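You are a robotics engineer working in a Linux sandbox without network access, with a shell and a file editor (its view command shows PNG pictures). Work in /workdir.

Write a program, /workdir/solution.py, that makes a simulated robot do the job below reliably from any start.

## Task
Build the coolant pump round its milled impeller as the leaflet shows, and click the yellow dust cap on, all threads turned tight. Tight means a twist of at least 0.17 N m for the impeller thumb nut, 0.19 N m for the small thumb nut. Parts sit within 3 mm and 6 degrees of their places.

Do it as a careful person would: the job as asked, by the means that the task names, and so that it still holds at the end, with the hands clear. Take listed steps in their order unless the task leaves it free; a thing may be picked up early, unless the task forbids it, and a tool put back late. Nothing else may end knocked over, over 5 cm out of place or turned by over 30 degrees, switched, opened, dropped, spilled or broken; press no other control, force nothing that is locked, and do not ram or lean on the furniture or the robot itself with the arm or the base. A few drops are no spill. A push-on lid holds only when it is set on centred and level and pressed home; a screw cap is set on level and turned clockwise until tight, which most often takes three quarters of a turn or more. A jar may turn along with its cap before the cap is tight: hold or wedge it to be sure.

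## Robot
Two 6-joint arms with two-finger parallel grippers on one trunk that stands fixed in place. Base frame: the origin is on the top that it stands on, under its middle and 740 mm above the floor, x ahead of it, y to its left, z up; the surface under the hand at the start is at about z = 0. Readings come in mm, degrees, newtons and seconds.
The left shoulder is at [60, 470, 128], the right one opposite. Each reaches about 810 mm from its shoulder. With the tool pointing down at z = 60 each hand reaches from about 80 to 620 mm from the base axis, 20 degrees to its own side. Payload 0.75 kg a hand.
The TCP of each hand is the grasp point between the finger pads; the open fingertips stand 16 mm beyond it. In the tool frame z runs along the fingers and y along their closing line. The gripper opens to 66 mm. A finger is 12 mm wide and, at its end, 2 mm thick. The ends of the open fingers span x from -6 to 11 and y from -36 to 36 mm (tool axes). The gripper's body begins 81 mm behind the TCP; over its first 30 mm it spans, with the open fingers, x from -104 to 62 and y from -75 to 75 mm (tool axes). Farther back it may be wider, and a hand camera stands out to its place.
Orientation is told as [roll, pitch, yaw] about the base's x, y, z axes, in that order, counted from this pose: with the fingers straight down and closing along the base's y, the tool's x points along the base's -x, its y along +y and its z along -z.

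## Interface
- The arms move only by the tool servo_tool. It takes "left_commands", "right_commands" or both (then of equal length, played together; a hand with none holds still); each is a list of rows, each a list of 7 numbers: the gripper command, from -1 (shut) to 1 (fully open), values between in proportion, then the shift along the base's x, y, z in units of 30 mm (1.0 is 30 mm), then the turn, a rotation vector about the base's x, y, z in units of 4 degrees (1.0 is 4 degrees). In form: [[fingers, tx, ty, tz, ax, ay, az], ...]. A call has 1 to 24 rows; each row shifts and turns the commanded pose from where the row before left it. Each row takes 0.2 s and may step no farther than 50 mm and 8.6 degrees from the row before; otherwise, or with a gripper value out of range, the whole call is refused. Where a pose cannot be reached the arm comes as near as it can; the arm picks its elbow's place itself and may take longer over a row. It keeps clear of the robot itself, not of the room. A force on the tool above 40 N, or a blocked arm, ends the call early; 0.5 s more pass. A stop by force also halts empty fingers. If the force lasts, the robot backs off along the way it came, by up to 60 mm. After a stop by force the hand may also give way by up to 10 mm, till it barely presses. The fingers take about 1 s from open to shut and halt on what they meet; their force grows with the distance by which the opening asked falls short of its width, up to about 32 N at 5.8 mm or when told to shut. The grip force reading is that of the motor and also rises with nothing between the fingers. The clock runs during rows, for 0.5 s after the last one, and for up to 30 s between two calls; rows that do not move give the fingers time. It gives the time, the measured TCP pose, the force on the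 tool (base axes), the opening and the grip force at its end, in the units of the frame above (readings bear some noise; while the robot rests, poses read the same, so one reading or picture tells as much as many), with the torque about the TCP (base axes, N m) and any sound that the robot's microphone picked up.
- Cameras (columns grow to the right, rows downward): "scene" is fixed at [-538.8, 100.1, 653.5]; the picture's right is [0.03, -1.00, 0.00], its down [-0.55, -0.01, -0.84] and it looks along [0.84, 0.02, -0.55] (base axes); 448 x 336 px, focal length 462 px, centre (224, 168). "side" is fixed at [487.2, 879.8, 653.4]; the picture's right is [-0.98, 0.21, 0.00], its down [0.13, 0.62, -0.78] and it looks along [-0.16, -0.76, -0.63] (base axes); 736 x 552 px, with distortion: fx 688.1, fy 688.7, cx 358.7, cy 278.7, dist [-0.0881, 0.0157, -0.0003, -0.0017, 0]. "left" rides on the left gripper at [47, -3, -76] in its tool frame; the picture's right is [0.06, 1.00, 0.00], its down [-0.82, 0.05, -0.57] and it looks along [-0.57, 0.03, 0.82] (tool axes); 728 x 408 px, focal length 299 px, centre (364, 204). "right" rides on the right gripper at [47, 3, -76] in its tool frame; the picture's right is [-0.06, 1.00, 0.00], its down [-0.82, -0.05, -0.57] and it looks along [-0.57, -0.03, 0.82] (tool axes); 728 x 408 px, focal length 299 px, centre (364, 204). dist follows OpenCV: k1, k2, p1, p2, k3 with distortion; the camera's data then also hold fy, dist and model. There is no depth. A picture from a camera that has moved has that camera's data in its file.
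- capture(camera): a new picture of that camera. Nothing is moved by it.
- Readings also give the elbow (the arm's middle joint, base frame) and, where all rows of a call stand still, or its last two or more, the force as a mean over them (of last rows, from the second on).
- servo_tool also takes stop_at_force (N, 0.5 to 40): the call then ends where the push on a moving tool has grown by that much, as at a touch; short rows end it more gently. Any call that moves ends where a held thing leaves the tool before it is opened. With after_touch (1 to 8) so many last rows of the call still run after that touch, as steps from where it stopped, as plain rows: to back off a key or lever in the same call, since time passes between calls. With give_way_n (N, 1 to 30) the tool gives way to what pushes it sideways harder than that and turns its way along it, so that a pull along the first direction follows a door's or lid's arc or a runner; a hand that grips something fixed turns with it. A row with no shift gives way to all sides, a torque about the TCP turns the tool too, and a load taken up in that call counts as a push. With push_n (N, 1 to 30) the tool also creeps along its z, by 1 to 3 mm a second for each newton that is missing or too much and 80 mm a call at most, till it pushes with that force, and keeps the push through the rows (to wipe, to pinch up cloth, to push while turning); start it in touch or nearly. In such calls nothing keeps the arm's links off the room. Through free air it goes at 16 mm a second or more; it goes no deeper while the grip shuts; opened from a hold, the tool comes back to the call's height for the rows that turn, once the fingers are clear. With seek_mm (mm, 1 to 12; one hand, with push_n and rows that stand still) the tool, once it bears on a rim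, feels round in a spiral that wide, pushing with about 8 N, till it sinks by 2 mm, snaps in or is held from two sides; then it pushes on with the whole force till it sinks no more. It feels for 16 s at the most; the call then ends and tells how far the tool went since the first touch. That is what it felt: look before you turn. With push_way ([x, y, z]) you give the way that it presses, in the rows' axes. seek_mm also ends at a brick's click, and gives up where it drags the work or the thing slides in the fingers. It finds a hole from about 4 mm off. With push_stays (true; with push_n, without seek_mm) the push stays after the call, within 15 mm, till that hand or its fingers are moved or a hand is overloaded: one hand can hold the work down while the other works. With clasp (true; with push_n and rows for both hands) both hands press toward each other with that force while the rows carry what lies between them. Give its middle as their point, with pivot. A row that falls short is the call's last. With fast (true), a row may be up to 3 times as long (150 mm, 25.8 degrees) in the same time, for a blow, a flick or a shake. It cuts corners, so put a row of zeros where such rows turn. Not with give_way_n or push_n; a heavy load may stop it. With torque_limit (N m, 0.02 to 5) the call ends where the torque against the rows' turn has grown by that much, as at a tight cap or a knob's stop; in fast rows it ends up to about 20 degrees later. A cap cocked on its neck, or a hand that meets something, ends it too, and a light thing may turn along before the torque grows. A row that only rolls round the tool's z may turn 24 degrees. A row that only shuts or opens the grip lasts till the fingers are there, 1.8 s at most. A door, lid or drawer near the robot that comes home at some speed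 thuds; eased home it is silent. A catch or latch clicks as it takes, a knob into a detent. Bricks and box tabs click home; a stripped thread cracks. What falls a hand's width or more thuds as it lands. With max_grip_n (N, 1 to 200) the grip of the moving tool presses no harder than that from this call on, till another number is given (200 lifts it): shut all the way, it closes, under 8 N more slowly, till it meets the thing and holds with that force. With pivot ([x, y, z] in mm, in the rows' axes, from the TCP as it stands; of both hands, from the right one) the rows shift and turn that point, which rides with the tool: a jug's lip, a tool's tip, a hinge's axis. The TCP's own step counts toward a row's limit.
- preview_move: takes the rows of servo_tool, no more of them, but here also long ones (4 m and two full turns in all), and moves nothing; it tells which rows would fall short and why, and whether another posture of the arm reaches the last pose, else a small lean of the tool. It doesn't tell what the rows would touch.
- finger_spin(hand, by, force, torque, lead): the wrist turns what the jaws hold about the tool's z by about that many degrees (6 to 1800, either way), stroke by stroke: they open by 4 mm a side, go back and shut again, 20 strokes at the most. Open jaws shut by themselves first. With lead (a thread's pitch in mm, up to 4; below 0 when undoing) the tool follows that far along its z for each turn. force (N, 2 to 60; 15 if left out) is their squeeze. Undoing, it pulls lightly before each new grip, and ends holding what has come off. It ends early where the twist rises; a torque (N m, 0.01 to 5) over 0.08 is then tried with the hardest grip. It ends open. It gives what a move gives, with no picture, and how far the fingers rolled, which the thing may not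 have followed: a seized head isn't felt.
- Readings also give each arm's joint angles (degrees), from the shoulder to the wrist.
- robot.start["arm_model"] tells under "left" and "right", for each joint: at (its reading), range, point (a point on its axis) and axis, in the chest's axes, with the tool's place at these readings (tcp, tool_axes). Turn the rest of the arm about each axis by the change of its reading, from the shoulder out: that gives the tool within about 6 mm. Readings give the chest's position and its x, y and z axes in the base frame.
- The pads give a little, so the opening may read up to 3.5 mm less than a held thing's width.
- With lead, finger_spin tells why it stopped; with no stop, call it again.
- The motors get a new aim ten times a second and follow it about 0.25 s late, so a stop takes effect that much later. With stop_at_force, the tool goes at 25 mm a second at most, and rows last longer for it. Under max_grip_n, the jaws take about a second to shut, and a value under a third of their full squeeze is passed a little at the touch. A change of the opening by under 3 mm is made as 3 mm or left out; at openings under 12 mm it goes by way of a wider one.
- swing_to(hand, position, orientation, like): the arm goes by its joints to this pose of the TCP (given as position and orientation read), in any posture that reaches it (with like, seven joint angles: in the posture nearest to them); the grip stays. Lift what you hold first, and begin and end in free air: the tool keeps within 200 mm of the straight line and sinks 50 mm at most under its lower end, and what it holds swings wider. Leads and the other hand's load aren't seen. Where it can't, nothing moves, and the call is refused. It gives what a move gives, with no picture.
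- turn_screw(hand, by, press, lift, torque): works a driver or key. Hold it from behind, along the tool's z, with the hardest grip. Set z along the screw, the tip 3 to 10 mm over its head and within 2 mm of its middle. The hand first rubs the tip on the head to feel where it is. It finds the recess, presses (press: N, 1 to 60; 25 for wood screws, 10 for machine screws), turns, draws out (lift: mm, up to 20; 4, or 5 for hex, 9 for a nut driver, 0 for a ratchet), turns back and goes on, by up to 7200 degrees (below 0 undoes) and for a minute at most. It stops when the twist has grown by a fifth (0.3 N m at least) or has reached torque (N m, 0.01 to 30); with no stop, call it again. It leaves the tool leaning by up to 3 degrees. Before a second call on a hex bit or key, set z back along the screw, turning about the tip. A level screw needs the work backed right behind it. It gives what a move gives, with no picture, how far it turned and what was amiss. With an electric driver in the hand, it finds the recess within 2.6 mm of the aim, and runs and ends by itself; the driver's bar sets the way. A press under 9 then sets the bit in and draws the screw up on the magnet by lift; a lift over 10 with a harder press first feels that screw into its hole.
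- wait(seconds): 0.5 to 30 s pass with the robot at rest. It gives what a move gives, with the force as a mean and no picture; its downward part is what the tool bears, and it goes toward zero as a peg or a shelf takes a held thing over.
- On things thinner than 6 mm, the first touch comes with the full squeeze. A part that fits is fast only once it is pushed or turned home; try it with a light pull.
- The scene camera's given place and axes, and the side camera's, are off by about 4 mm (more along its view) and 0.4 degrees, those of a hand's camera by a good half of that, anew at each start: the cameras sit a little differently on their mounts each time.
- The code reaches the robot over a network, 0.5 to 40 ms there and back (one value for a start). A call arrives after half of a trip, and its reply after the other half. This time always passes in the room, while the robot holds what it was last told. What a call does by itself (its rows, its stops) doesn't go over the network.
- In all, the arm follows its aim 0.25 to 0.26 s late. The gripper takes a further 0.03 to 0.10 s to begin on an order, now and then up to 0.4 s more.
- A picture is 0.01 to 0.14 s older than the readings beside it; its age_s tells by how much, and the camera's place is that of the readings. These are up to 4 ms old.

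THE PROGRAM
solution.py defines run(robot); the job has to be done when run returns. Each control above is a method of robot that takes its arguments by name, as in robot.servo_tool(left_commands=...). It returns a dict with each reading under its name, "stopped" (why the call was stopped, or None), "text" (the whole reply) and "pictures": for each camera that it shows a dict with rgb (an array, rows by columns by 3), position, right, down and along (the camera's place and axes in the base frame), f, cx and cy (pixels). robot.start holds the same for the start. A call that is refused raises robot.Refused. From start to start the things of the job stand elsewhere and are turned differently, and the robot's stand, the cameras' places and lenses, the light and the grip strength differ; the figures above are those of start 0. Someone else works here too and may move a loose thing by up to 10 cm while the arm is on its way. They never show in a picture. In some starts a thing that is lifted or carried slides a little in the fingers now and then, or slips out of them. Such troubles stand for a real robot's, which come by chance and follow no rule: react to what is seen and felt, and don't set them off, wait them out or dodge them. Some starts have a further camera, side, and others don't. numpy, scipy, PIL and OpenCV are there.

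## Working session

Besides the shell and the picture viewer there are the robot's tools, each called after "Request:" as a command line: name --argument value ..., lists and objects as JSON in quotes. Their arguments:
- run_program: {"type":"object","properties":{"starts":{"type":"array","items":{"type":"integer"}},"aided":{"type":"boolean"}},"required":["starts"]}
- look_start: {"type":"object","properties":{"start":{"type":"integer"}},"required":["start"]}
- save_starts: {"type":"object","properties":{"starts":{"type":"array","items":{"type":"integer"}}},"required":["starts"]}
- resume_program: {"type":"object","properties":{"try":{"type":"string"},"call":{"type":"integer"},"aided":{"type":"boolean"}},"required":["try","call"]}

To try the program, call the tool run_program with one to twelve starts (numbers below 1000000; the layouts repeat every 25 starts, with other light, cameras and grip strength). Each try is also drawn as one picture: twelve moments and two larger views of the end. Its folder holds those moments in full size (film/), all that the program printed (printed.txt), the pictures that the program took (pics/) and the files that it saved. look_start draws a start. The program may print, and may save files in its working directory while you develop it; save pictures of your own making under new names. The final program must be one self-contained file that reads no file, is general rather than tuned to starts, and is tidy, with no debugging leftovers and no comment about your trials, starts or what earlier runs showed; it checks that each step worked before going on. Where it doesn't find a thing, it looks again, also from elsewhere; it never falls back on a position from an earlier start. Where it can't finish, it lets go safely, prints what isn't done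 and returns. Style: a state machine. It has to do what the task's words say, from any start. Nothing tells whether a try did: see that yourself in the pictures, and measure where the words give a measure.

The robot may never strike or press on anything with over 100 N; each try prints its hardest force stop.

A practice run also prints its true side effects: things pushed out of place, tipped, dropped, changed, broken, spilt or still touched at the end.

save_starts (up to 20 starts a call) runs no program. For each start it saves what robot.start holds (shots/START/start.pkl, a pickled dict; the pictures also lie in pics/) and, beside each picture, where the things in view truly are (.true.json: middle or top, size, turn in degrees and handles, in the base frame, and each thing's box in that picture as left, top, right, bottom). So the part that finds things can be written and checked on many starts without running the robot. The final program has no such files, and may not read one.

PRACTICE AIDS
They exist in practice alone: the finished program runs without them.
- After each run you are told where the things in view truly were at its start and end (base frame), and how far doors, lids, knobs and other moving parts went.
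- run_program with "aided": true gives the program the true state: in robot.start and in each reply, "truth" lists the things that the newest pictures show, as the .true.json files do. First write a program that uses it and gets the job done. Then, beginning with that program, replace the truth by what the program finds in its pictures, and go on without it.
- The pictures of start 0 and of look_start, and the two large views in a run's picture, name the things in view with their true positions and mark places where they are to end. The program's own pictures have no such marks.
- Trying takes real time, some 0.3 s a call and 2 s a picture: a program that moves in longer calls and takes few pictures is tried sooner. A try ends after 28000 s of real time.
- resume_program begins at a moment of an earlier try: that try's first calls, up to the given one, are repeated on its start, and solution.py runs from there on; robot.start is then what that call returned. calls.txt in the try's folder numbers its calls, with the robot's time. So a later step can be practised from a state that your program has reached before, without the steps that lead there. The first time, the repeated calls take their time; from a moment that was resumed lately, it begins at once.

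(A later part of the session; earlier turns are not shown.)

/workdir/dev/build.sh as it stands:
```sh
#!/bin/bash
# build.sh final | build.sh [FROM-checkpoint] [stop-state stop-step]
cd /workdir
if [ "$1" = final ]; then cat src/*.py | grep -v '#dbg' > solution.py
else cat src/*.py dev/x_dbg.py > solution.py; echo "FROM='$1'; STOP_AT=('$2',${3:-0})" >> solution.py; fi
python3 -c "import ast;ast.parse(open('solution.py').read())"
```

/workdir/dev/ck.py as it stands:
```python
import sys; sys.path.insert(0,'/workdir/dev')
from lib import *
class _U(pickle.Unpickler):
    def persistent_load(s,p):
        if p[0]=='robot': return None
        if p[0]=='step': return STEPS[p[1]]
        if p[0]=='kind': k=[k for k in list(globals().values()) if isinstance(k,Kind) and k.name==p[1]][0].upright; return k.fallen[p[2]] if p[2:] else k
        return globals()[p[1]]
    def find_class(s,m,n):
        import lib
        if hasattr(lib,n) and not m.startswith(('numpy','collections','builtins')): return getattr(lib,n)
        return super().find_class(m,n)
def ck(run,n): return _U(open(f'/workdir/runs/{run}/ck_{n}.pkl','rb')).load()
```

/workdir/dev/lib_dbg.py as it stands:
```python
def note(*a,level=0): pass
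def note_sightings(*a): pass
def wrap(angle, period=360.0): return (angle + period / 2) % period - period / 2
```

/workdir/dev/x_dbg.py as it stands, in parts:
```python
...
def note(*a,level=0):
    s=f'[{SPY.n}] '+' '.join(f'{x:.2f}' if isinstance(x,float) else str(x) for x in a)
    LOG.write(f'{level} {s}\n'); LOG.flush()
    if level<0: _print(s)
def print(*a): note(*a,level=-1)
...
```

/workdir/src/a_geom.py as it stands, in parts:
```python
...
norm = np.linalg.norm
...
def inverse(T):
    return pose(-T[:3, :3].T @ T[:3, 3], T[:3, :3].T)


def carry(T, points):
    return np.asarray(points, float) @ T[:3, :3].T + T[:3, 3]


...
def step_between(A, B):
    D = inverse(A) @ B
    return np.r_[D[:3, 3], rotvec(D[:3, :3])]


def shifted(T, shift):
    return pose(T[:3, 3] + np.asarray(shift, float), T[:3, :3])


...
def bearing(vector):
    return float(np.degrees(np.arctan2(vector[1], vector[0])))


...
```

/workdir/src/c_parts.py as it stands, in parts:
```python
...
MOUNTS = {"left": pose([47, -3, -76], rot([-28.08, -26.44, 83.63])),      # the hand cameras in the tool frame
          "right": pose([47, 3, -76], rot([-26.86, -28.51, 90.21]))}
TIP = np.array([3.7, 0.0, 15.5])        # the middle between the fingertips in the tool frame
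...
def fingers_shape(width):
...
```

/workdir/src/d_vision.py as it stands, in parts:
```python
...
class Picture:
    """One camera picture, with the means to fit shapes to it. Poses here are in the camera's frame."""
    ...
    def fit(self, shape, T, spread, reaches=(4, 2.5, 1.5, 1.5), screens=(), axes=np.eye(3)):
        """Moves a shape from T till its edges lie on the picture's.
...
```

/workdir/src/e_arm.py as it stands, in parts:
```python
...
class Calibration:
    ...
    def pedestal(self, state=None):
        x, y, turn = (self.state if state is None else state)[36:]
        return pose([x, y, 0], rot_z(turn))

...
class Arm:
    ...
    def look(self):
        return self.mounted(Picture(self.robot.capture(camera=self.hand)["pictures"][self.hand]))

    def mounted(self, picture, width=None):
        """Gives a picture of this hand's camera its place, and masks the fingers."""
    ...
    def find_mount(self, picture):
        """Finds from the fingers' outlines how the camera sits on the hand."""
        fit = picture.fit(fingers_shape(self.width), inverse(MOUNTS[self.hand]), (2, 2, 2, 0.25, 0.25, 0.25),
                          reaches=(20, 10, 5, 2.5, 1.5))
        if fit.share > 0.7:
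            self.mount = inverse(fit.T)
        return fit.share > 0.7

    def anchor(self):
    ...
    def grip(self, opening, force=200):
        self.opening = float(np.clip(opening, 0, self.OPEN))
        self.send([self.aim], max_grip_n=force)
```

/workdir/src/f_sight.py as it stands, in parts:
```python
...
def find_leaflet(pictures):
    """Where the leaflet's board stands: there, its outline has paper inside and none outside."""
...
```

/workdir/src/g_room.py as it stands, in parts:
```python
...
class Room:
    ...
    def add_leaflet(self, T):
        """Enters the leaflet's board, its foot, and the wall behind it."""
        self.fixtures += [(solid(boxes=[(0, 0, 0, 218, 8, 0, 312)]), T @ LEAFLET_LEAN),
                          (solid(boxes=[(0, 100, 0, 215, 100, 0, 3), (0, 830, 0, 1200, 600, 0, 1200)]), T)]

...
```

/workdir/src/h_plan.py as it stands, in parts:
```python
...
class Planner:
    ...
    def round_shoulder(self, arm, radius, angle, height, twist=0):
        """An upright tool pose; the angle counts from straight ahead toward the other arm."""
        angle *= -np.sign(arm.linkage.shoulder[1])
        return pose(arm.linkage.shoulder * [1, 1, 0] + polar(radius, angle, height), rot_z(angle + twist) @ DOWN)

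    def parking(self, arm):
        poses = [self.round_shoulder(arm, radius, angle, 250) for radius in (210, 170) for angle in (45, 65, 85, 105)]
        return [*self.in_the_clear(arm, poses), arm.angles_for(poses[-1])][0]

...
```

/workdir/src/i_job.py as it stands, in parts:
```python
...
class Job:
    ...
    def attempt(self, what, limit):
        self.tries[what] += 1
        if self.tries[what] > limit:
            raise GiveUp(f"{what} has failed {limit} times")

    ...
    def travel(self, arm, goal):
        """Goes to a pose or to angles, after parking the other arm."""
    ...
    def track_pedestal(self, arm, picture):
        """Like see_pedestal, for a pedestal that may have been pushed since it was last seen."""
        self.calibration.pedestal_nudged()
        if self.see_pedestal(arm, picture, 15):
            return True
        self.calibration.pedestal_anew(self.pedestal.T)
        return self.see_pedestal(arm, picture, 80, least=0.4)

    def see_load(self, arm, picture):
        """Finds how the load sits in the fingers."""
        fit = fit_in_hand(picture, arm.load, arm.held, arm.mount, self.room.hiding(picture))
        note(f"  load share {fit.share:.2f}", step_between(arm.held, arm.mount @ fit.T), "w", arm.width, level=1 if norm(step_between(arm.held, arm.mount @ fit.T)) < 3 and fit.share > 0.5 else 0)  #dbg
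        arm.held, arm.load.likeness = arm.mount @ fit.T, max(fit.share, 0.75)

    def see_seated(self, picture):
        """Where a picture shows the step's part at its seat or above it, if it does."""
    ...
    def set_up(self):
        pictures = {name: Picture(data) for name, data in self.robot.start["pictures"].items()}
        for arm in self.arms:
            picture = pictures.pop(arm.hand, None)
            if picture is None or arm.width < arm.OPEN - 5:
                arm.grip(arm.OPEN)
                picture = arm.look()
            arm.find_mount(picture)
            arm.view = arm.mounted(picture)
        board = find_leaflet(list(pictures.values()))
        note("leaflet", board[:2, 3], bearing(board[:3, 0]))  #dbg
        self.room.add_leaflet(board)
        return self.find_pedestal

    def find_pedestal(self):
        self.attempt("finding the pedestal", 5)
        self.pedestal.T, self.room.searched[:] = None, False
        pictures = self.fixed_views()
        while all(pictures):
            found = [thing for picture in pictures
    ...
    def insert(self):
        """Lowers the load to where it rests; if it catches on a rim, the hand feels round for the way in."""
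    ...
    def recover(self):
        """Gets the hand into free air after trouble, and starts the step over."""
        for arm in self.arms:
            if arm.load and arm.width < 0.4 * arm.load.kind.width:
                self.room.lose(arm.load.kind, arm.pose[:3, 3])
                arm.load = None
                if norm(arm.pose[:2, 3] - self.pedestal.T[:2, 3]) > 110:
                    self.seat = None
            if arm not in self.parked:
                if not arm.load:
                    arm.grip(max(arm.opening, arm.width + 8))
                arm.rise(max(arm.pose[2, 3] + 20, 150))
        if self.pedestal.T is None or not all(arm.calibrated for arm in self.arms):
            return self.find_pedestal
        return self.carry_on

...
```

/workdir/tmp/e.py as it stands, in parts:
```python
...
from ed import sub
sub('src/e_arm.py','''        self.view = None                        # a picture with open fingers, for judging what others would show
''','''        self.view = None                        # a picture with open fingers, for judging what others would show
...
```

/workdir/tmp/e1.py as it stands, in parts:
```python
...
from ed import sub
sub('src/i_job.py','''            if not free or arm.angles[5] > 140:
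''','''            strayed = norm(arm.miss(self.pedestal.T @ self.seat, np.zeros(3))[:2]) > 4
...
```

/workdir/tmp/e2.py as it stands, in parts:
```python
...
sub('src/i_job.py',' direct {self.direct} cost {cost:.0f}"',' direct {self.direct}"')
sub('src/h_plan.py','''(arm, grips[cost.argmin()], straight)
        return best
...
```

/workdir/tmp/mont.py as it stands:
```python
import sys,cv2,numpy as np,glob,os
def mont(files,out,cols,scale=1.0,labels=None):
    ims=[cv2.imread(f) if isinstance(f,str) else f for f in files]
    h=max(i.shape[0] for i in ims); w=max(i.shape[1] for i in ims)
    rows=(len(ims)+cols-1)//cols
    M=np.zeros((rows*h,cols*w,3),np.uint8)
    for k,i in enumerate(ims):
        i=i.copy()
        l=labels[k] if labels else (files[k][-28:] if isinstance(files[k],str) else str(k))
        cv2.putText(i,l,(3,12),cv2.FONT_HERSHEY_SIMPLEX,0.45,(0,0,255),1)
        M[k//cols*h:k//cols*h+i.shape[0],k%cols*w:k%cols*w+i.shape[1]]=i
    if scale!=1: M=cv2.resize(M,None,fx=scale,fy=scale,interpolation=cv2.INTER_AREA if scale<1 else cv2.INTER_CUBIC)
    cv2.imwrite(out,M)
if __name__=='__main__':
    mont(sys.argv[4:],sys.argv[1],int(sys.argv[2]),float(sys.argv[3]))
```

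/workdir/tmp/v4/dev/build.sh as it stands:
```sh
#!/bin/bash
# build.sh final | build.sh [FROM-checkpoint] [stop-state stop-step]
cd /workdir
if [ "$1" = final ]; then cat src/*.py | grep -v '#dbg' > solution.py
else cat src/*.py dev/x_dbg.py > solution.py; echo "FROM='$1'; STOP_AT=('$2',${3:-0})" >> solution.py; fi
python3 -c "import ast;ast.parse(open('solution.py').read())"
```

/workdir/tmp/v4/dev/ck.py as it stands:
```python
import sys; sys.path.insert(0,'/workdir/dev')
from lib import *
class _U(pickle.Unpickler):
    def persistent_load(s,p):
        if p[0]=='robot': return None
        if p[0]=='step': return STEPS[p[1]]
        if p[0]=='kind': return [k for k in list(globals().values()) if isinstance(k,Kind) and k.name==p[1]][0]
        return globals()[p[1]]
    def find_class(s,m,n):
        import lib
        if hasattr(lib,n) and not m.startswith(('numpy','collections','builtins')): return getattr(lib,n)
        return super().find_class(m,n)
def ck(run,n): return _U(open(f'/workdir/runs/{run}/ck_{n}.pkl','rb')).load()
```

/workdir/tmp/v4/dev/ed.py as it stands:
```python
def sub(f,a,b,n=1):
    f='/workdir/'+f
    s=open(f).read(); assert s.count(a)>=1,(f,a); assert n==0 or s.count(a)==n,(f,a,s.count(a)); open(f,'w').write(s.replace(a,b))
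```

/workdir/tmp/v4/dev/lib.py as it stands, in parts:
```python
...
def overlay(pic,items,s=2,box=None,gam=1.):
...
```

View /workdir/tmp/a.png

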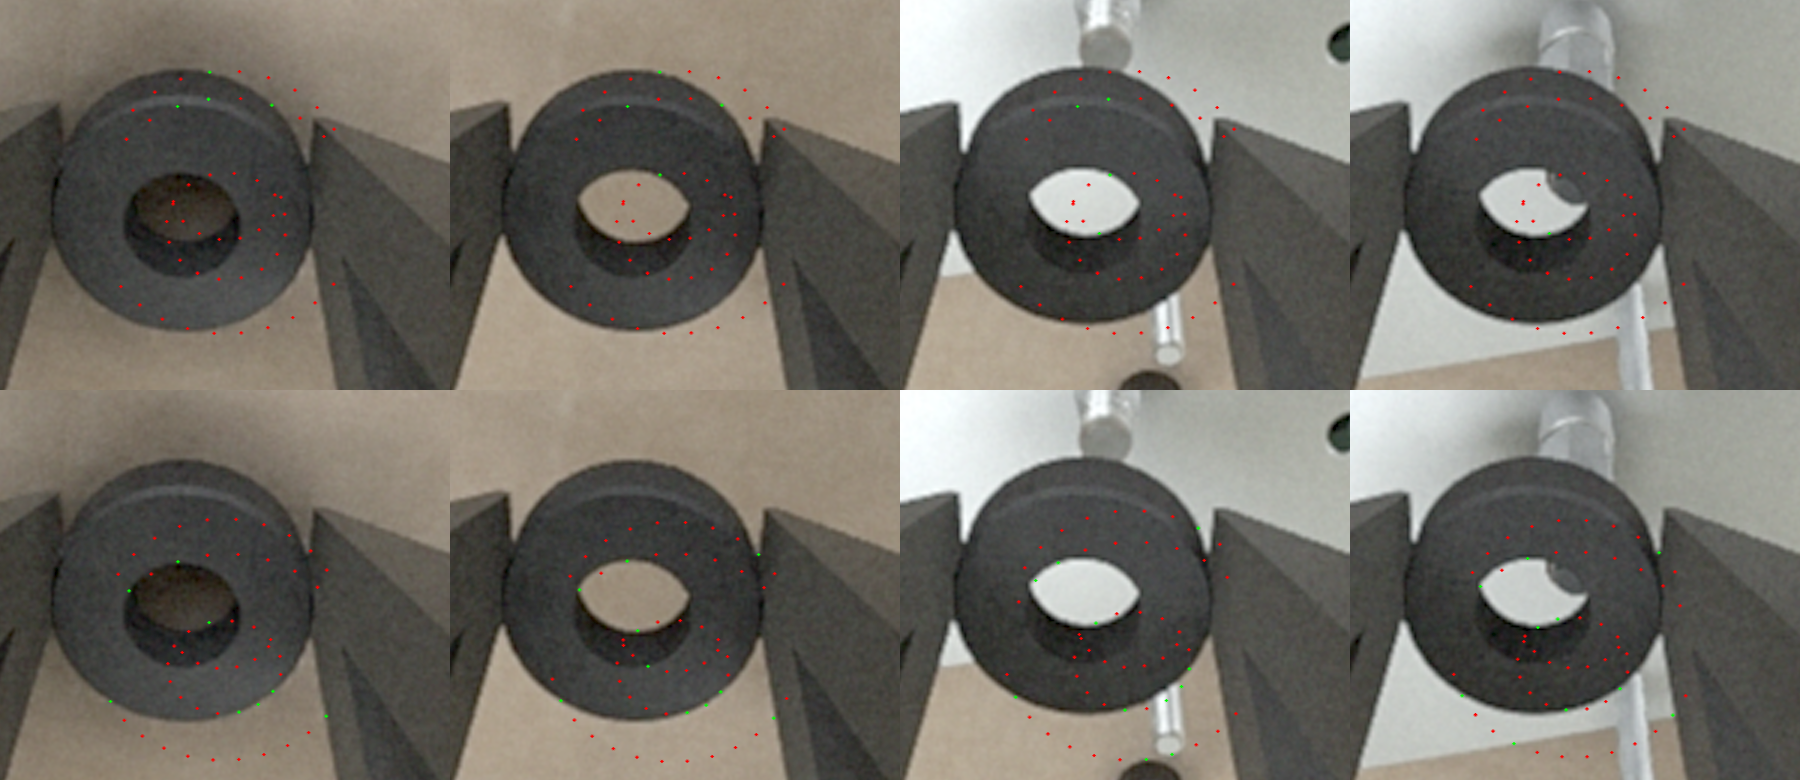

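```bash
cd /workdir && cat > tmp/h2.py <<'EOF'
import sys; sys.path.insert(0,'/workdir/dev')
from ck import *
import os
def pic(f):
    d=json.load(open(f[:-4]+'.json')); d['rgb']=cv2.imread(f)[:,:,::-1]; return Picture(d)
rows=[]
seen=set()
for f in sorted(glob.glob('/workdir/runs/0*/pics/000_left.png')+glob.glob('/workdir/runs/0*/pics/000_right.png')):
    st=f.split('/')[-3].split('start')[1]; h='left' if f.endswith('left.png') else 'right'
    if (st,h) in seen: continue
    seen.add((st,h))
    p=pic(f); fit=p.fit(fingers_shape(66.0),inverse(MOUNTS[h]),(2,2,2,.25,.25,.25),reaches=(20,10,5,2.5,1.5))
    rows.append((fit.share,f.split('/')[-3],h,step_between(MOUNTS[h],inverse(fit.T)),inverse(fit.T)[:3,3]-MOUNTS[h][:3,3]))
rows.sort(key=lambda r:r[0])
print(len(rows))
for r in rows[:14]: print(f'{r[0]:.2f}',r[1],r[2],r[3][3:],r[4])
A=np.array([r[4] for r in rows if r[0]>0.7]); print('std',A.std(0),'max',abs(A).max(0))
p=pic('/workdir/runs/046_start41020/pics/000_left.png'); fit=p.fit(fingers_shape(66.0),inverse(MOUNTS['left']),(2,2,2,.25,.25,.25),reaches=(20,10,5,2.5,1.5))
cv2.imwrite('tmp/a.png',np.vstack([overlay(p,[(fingers_shape(66),inverse(MOUNTS['left']))],2,(100,60,630,300),0.6),overlay(p,[(fingers_shape(66),fit.T)],2,(100,60,630,300),0.6)]))
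EOF
python3 tmp/h2.py
```

```text
248
0.48 046_start41020 left [-0.05 -0.31  0.22] [-1.5   3.19 -4.25]
0.85 041_start723 left [-0.01  0.16 -0.14] [-0.69 -2.19  0.53]
0.87 034_start523 left [-0.01  0.32 -0.02] [ 1.5  -2.09 -2.57]
0.87 041_start720 right [ 0.04 -0.23  0.02] [ 2.68  1.31 -0.21]
0.88 019_start103 left [-0.16 -0.    0.06] [-2.    0.43  1.82]
0.88 019_start109 right [ 0.02 -0.32 -0.06] [2.06 0.67 0.04]
0.89 046_start41020 right [-0.03 -0.25  0.02] [-0.46  1.08 -3.81]
0.89 006_start14 right [-0.13 -0.06 -0.05] [ 3.28  0.66 -2.8 ]
0.89 034_start518 right [ 0.18 -0.31  0.08] [ 0.93  1.18 -2.62]
0.89 018_start2 right [-0.14 -0.11  0.01] [-2.46  0.5   2.44]
0.90 026_start303 right [ 0.16 -0.21  0.12] [ 0.67  0.01 -0.46]
0.90 044_start40010 right [-0.03 -0.18 -0.05] [ 0.6   0.03 -1.57]
0.90 026_start320 right [ 0.04 -0.26  0.02] [ 2.57  3.79 -1.57]
0.90 034_start503 left [-0.22  0.16  0.01] [-2.52  2.55 -0.39]
std [1.69 1.4  2.18] max [5.18 4.39 7.82]
```

View /workdir/tmp/a.png

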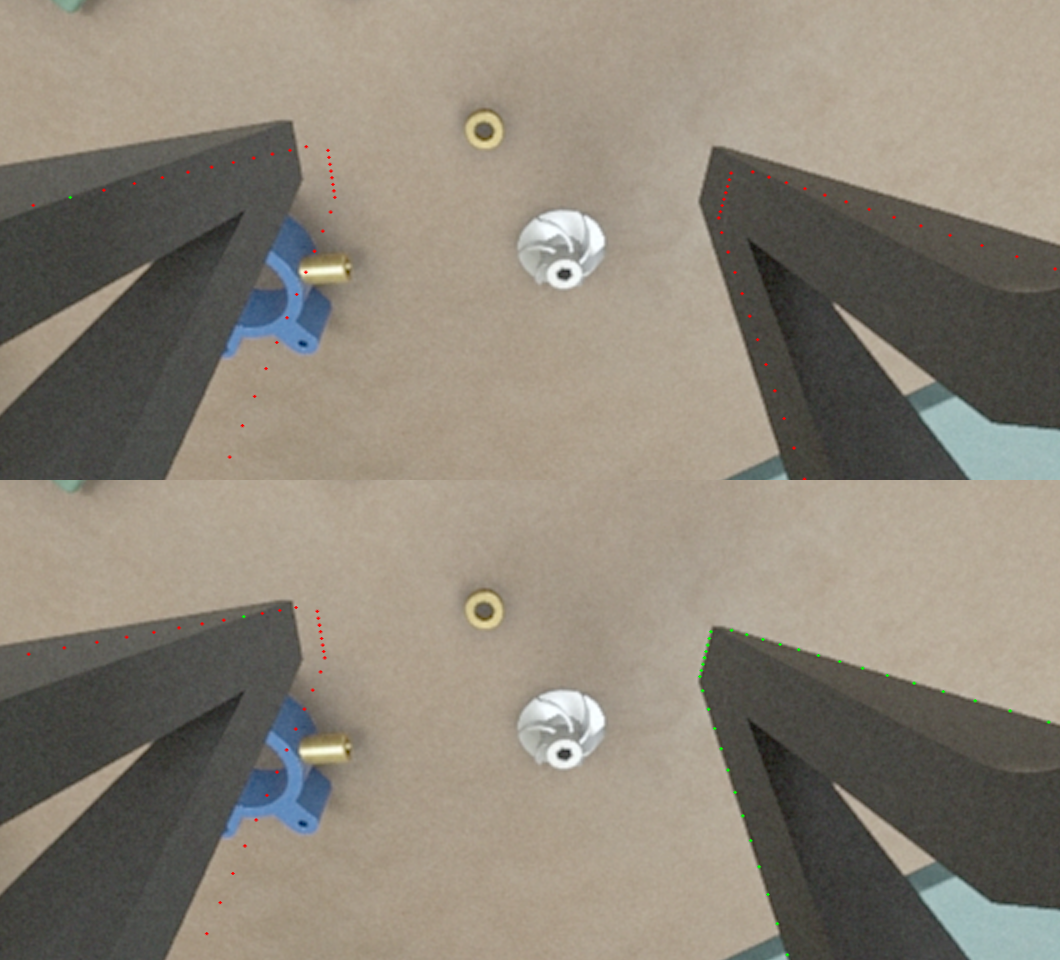

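```bash
cd /workdir && python3 - <<'EOF'
import sys; sys.path.insert(0,'dev')
from ed import sub
sub('src/e_arm.py','''        """Finds from the fingers' outlines how the camera sits on the hand."""
        fit = picture.fit(fingers_shape(self.width), inverse(MOUNTS[self.hand]), (2, 2, 2, 0.25, 0.25, 0.25),
                          reaches=(20, 10, 5, 2.5, 1.5))
        if fit.share > 0.7:
            self.mount = inverse(fit.T)
        return fit.share > 0.7
''','''        """Finds from the open fingers' outlines how the camera sits on the hand. Tells whether it did."""
        picture.free[:] = 1
        for shift in itertools.product((0, -4, 4), repeat=3):
            fit = picture.fit(fingers_shape(self.width), inverse(shifted(MOUNTS[self.hand], shift)),
                              (2, 2, 2, 0.25, 0.25, 0.25), reaches=(20, 10, 5, 2.5, 1.5))
            if fit.share > 0.75:
                self.mount = inverse(fit.T)
                self.view = self.mounted(picture)
                note("mount", self.hand, shift, fit.share, self.mount[:3, 3] - MOUNTS[self.hand][:3, 3])  #dbg
                return True
        return False
''')
sub('src/i_job.py','''        pictures = {name: Picture(data) for name, data in self.robot.start["pictures"].items()}
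        for arm in self.arms:
            picture = pictures.pop(arm.hand, None)
            if picture is None or arm.width < arm.OPEN - 5:
                arm.grip(arm.OPEN)
                picture = arm.look()
            arm.find_mount(picture)
            arm.view = arm.mounted(picture)
        board = find_leaflet(list(pictures.values()))
        note("leaflet", board[:2, 3], bearing(board[:3, 0]))  #dbg
        self.room.add_leaflet(board)
        return self.find_pedestal
''','''        pictures = {name: Picture(data) for name, data in self.robot.start["pictures"].items()}
        board = find_leaflet([picture for name, picture in pictures.items() if name not in MOUNTS])
        note("leaflet", board[:2, 3], bearing(board[:3, 0]))  #dbg
        self.room.add_leaflet(board)
        for arm in self.arms:
            if arm.hand in pictures and arm.width > arm.OPEN - 5:
                arm.find_mount(pictures[arm.hand])
        return self.find_mounts

    def find_mounts(self):
        """A hand whose picture has not shown its fingers well looks at them again, over other parts of the table."""
        for arm in self.arms:
            while arm.view is None:
                self.attempt("finding the fingers", 6)
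                self.travel(arm, self.planner.parking(arm, 15 * self.tries["finding the fingers"]))
                arm.find_mount(arm.look())
        return self.find_pedestal
''')
sub('src/h_plan.py','''    def parking(self, arm):
        poses = [self.round_shoulder(arm, radius, angle, 250) for radius in (210, 170) for angle in (45, 65, 85, 105)]
''','''    def parking(self, arm, twist=0):
        poses = [self.round_shoulder(arm, radius, angle, 250, twist)
                 for radius in (210, 170) for angle in (45, 65, 85, 105)]
''')
sub('src/i_job.py','''        if self.pedestal.T is None or not all(arm.calibrated for arm in self.arms):
            return self.find_pedestal
''','''        if self.pedestal.T is None or not all(arm.calibrated for arm in self.arms):
            return self.find_mounts
''')
sub('src/i_job.py','''        """Finds how the load sits in the fingers."""
''','''        """Finds how the load sits in the fingers. Tells whether the picture bears that out, as far as it shows it."""
''')
sub('src/i_job.py','''        arm.held, arm.load.likeness = arm.mount @ fit.T, max(fit.share, 0.75)
''','''        arm.held, arm.load.likeness = arm.mount @ fit.T, max(fit.share, 0.75)
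        return fit.share > 0.25 or fit.count < 15
''')
sub('src/i_job.py','''        picture = arm.look()
        self.see_load(arm, picture)
        if not self.track_pedestal(arm, picture):
''','''        picture = arm.look()
        if not self.see_load(arm, picture):
            return self.set_down
        if not self.track_pedestal(arm, picture):
''')
EOF
grep -n "mount" dev/x_dbg.py | head; ls shots | wc -l; du -sh shots runs; df -h /workdir | tail -1
```

```text
59:    p=_look(arm); CAMS.append(dict(n=SPY.n,hand=arm.hand,camera=p.camera,mount=arm.mount,width=arm.width,ped=arm.calibration.pedestal(),held=arm.held if arm.load else None,load=arm.load and arm.load.kind.name,truth=SPY.truth,doubt=p.doubt)); return p
39
192M	shots
13G	runs
/dev/vda        252G   15G   67G  18% /
```

Request:
save_starts --starts '[60000,60001,60002,60003,60004,60005,60006,60007,60008,60009,60010,60011,60012,60013,60014,60015,60016,60017,60018,60019]'

```text
shots/60000: start.pkl, pics/000_scene.true.json, pics/000_right.true.json, pics/000_left.true.json, pics/000_side.true.json
shots/60001: start.pkl, pics/000_scene.true.json, pics/000_right.true.json, pics/000_left.true.json, pics/000_side.true.json
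shots/60002: start.pkl, pics/000_scene.true.json, pics/000_right.true.json, pics/000_left.true.json, pics/000_side.true.json
shots/60003: start.pkl, pics/000_scene.true.json, pics/000_right.true.json, pics/000_left.true.json, pics/000_side.true.json
shots/60004: start.pkl, pics/000_scene.true.json, pics/000_right.true.json, pics/000_left.true.json, pics/000_side.true.json
shots/60005: start.pkl, pics/000_scene.true.json, pics/000_right.true.json, pics/000_left.true.json, pics/000_side.true.json
shots/60006: start.pkl, pics/000_scene.true.json, pics/000_right.true.json, pics/000_left.true.json, pics/000_side.true.json
shots/60007: start.pkl, pics/000_scene.true.json, pics/000_right.true.json, pics/000_left.true.json, pics/000_side.true.json
shots/60008: start.pkl, pics/000_scene.true.json, pics/000_right.true.json, pics/000_left.true.json, pics/000_side.true.json
shots/60009: start.pkl, pics/000_scene.true.json, pics/000_right.true.json, pics/000_left.true.json, pics/000_side.true.json
shots/60010: start.pkl, pics/000_scene.true.json, pics/000_right.true.json, pics/000_left.true.json, pics/000_side.true.json
shots/60011: start.pkl, pics/000_scene.true.json, pics/000_right.true.json, pics/000_left.true.json, pics/000_side.true.json
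shots/60012: start.pkl, pics/000_scene.true.json, pics/000_right.true.json, pics/000_left.true.json, pics/000_side.true.json
shots/60013: start.pkl, pics/000_scene.true.json, pics/000_right.true.json, pics/000_left.true.json, pics/000_side.true.json
shots/60014: start.pkl, pics/000_scene.true.json, pics/000_right.true.json, pics/000_left.true.json, pics/000_side.true.json
shots/60015: start.pkl, pics/000_scene.true.json, pics/000_right.true.json, pics/000_left.true.json, pics/000_side.true.json
shots/60016: start.pkl, pics/000_scene.true.json, pics/000_right.true.json, pics/000_left.true.json, pics/000_side.true.json
shots/60017: start.pkl, pics/000_scene.true.json, pics/000_right.true.json, pics/000_left.true.json, pics/000_side.true.json
shots/60018: start.pkl, pics/000_scene.true.json, pics/000_right.true.json, pics/000_left.true.json, pics/000_side.true.json
shots/60019: start.pkl, pics/000_scene.true.json, pics/000_right.true.json, pics/000_left.true.json, pics/000_side.true.json
```

```bash
cd /workdir && cat > tmp/h3.py <<'EOF'
import sys; sys.path.insert(0,'/workdir/dev')
from ck import *
import lib
def pic(f):
    d=json.load(open(f[:-4]+'.json')); d['rgb']=cv2.imread(f)[:,:,::-1]; return Picture(d)
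class A(Arm):
    def __init__(s,h): s.hand=h; s.width=66.; s.view=None; s.mount=MOUNTS[h]
    def mounted(s,p): return p
lib.note=lambda *a,**k: LAST.append(a)
LAST=[]
seen=set(); rng=np.random.default_rng(0); E=[]; NOM={h:T.copy() for h,T in MOUNTS.items()}; t0=time.time()
for f in sorted(glob.glob('/workdir/runs/0*/pics/000_left.png')+glob.glob('/workdir/runs/0*/pics/000_right.png')+glob.glob('/workdir/shots/*/pics/000_left.png')+glob.glob('/workdir/shots/*/pics/000_right.png')):
    st=f.split('/')[-3].split('start')[-1]; h='left' if f.endswith('left.png') else 'right'
    if (st,h) in seen: continue
    seen.add((st,h)); p=pic(f); MOUNTS[h]=NOM[h]; a=A(h); ok=a.find_mount(p)
    if not ok or LAST[-1][2]!=(0,0,0) or LAST[-1][3]<0.85: print(st,ok,LAST[-1])
    ref=a.mount
    MOUNTS[h]=shifted(ref,rng.normal(size=3)*3.5); MOUNTS[h][:3,:3]=NOM[h][:3,:3]; b=A(h); ok=b.find_mount(p)
    E.append((ok,norm(carry(b.mount@inverse(ref),TIP)-TIP),LAST[-1][2]!=(0,0,0),LAST[-1][3]))
E=np.array(E); print(len(E),'ok',E[:,0].mean(),'other start',E[:,2].sum(),'tip err',np.percentile(E[:,1],[50,90,99,100]),'min share',E[:,3].min(),time.time()-t0)
EOF
python3 tmp/h3.py
```

```text
723 True ('mount', 'left', (0, 0, 0), np.float64(0.8450718773722016), array([-0.69, -2.19,  0.53]))
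41020 True ('mount', 'left', (0, 4, 0), np.float64(0.9374593634766867), array([-3.62,  3.9 ,  1.09]))
650012 True ('mount', 'left', (0, 0, 0), np.float64(0.8351511345232895), array([ 0.84,  1.94, -0.02]))
352 ok 0.9886363636363636 other start 86.0 tip err [ 0.04  0.11  5.41 13.29] min share 0.7730431745619691 12.442853450775146
```

```bash
cd /workdir && echo "print('among found', np.sort(E[E[:,0]>0,1])[-4:], 'not found', E[E[:,0]==0,1])" >> tmp/h3.py && python3 tmp/h3.py | tail -1; dev/build.sh; echo "NOSIDE=True" >> solution.py
```

```text
among found [0.21 0.23 0.25 0.25] not found [11.65 13.29 13.26 10.79]
```

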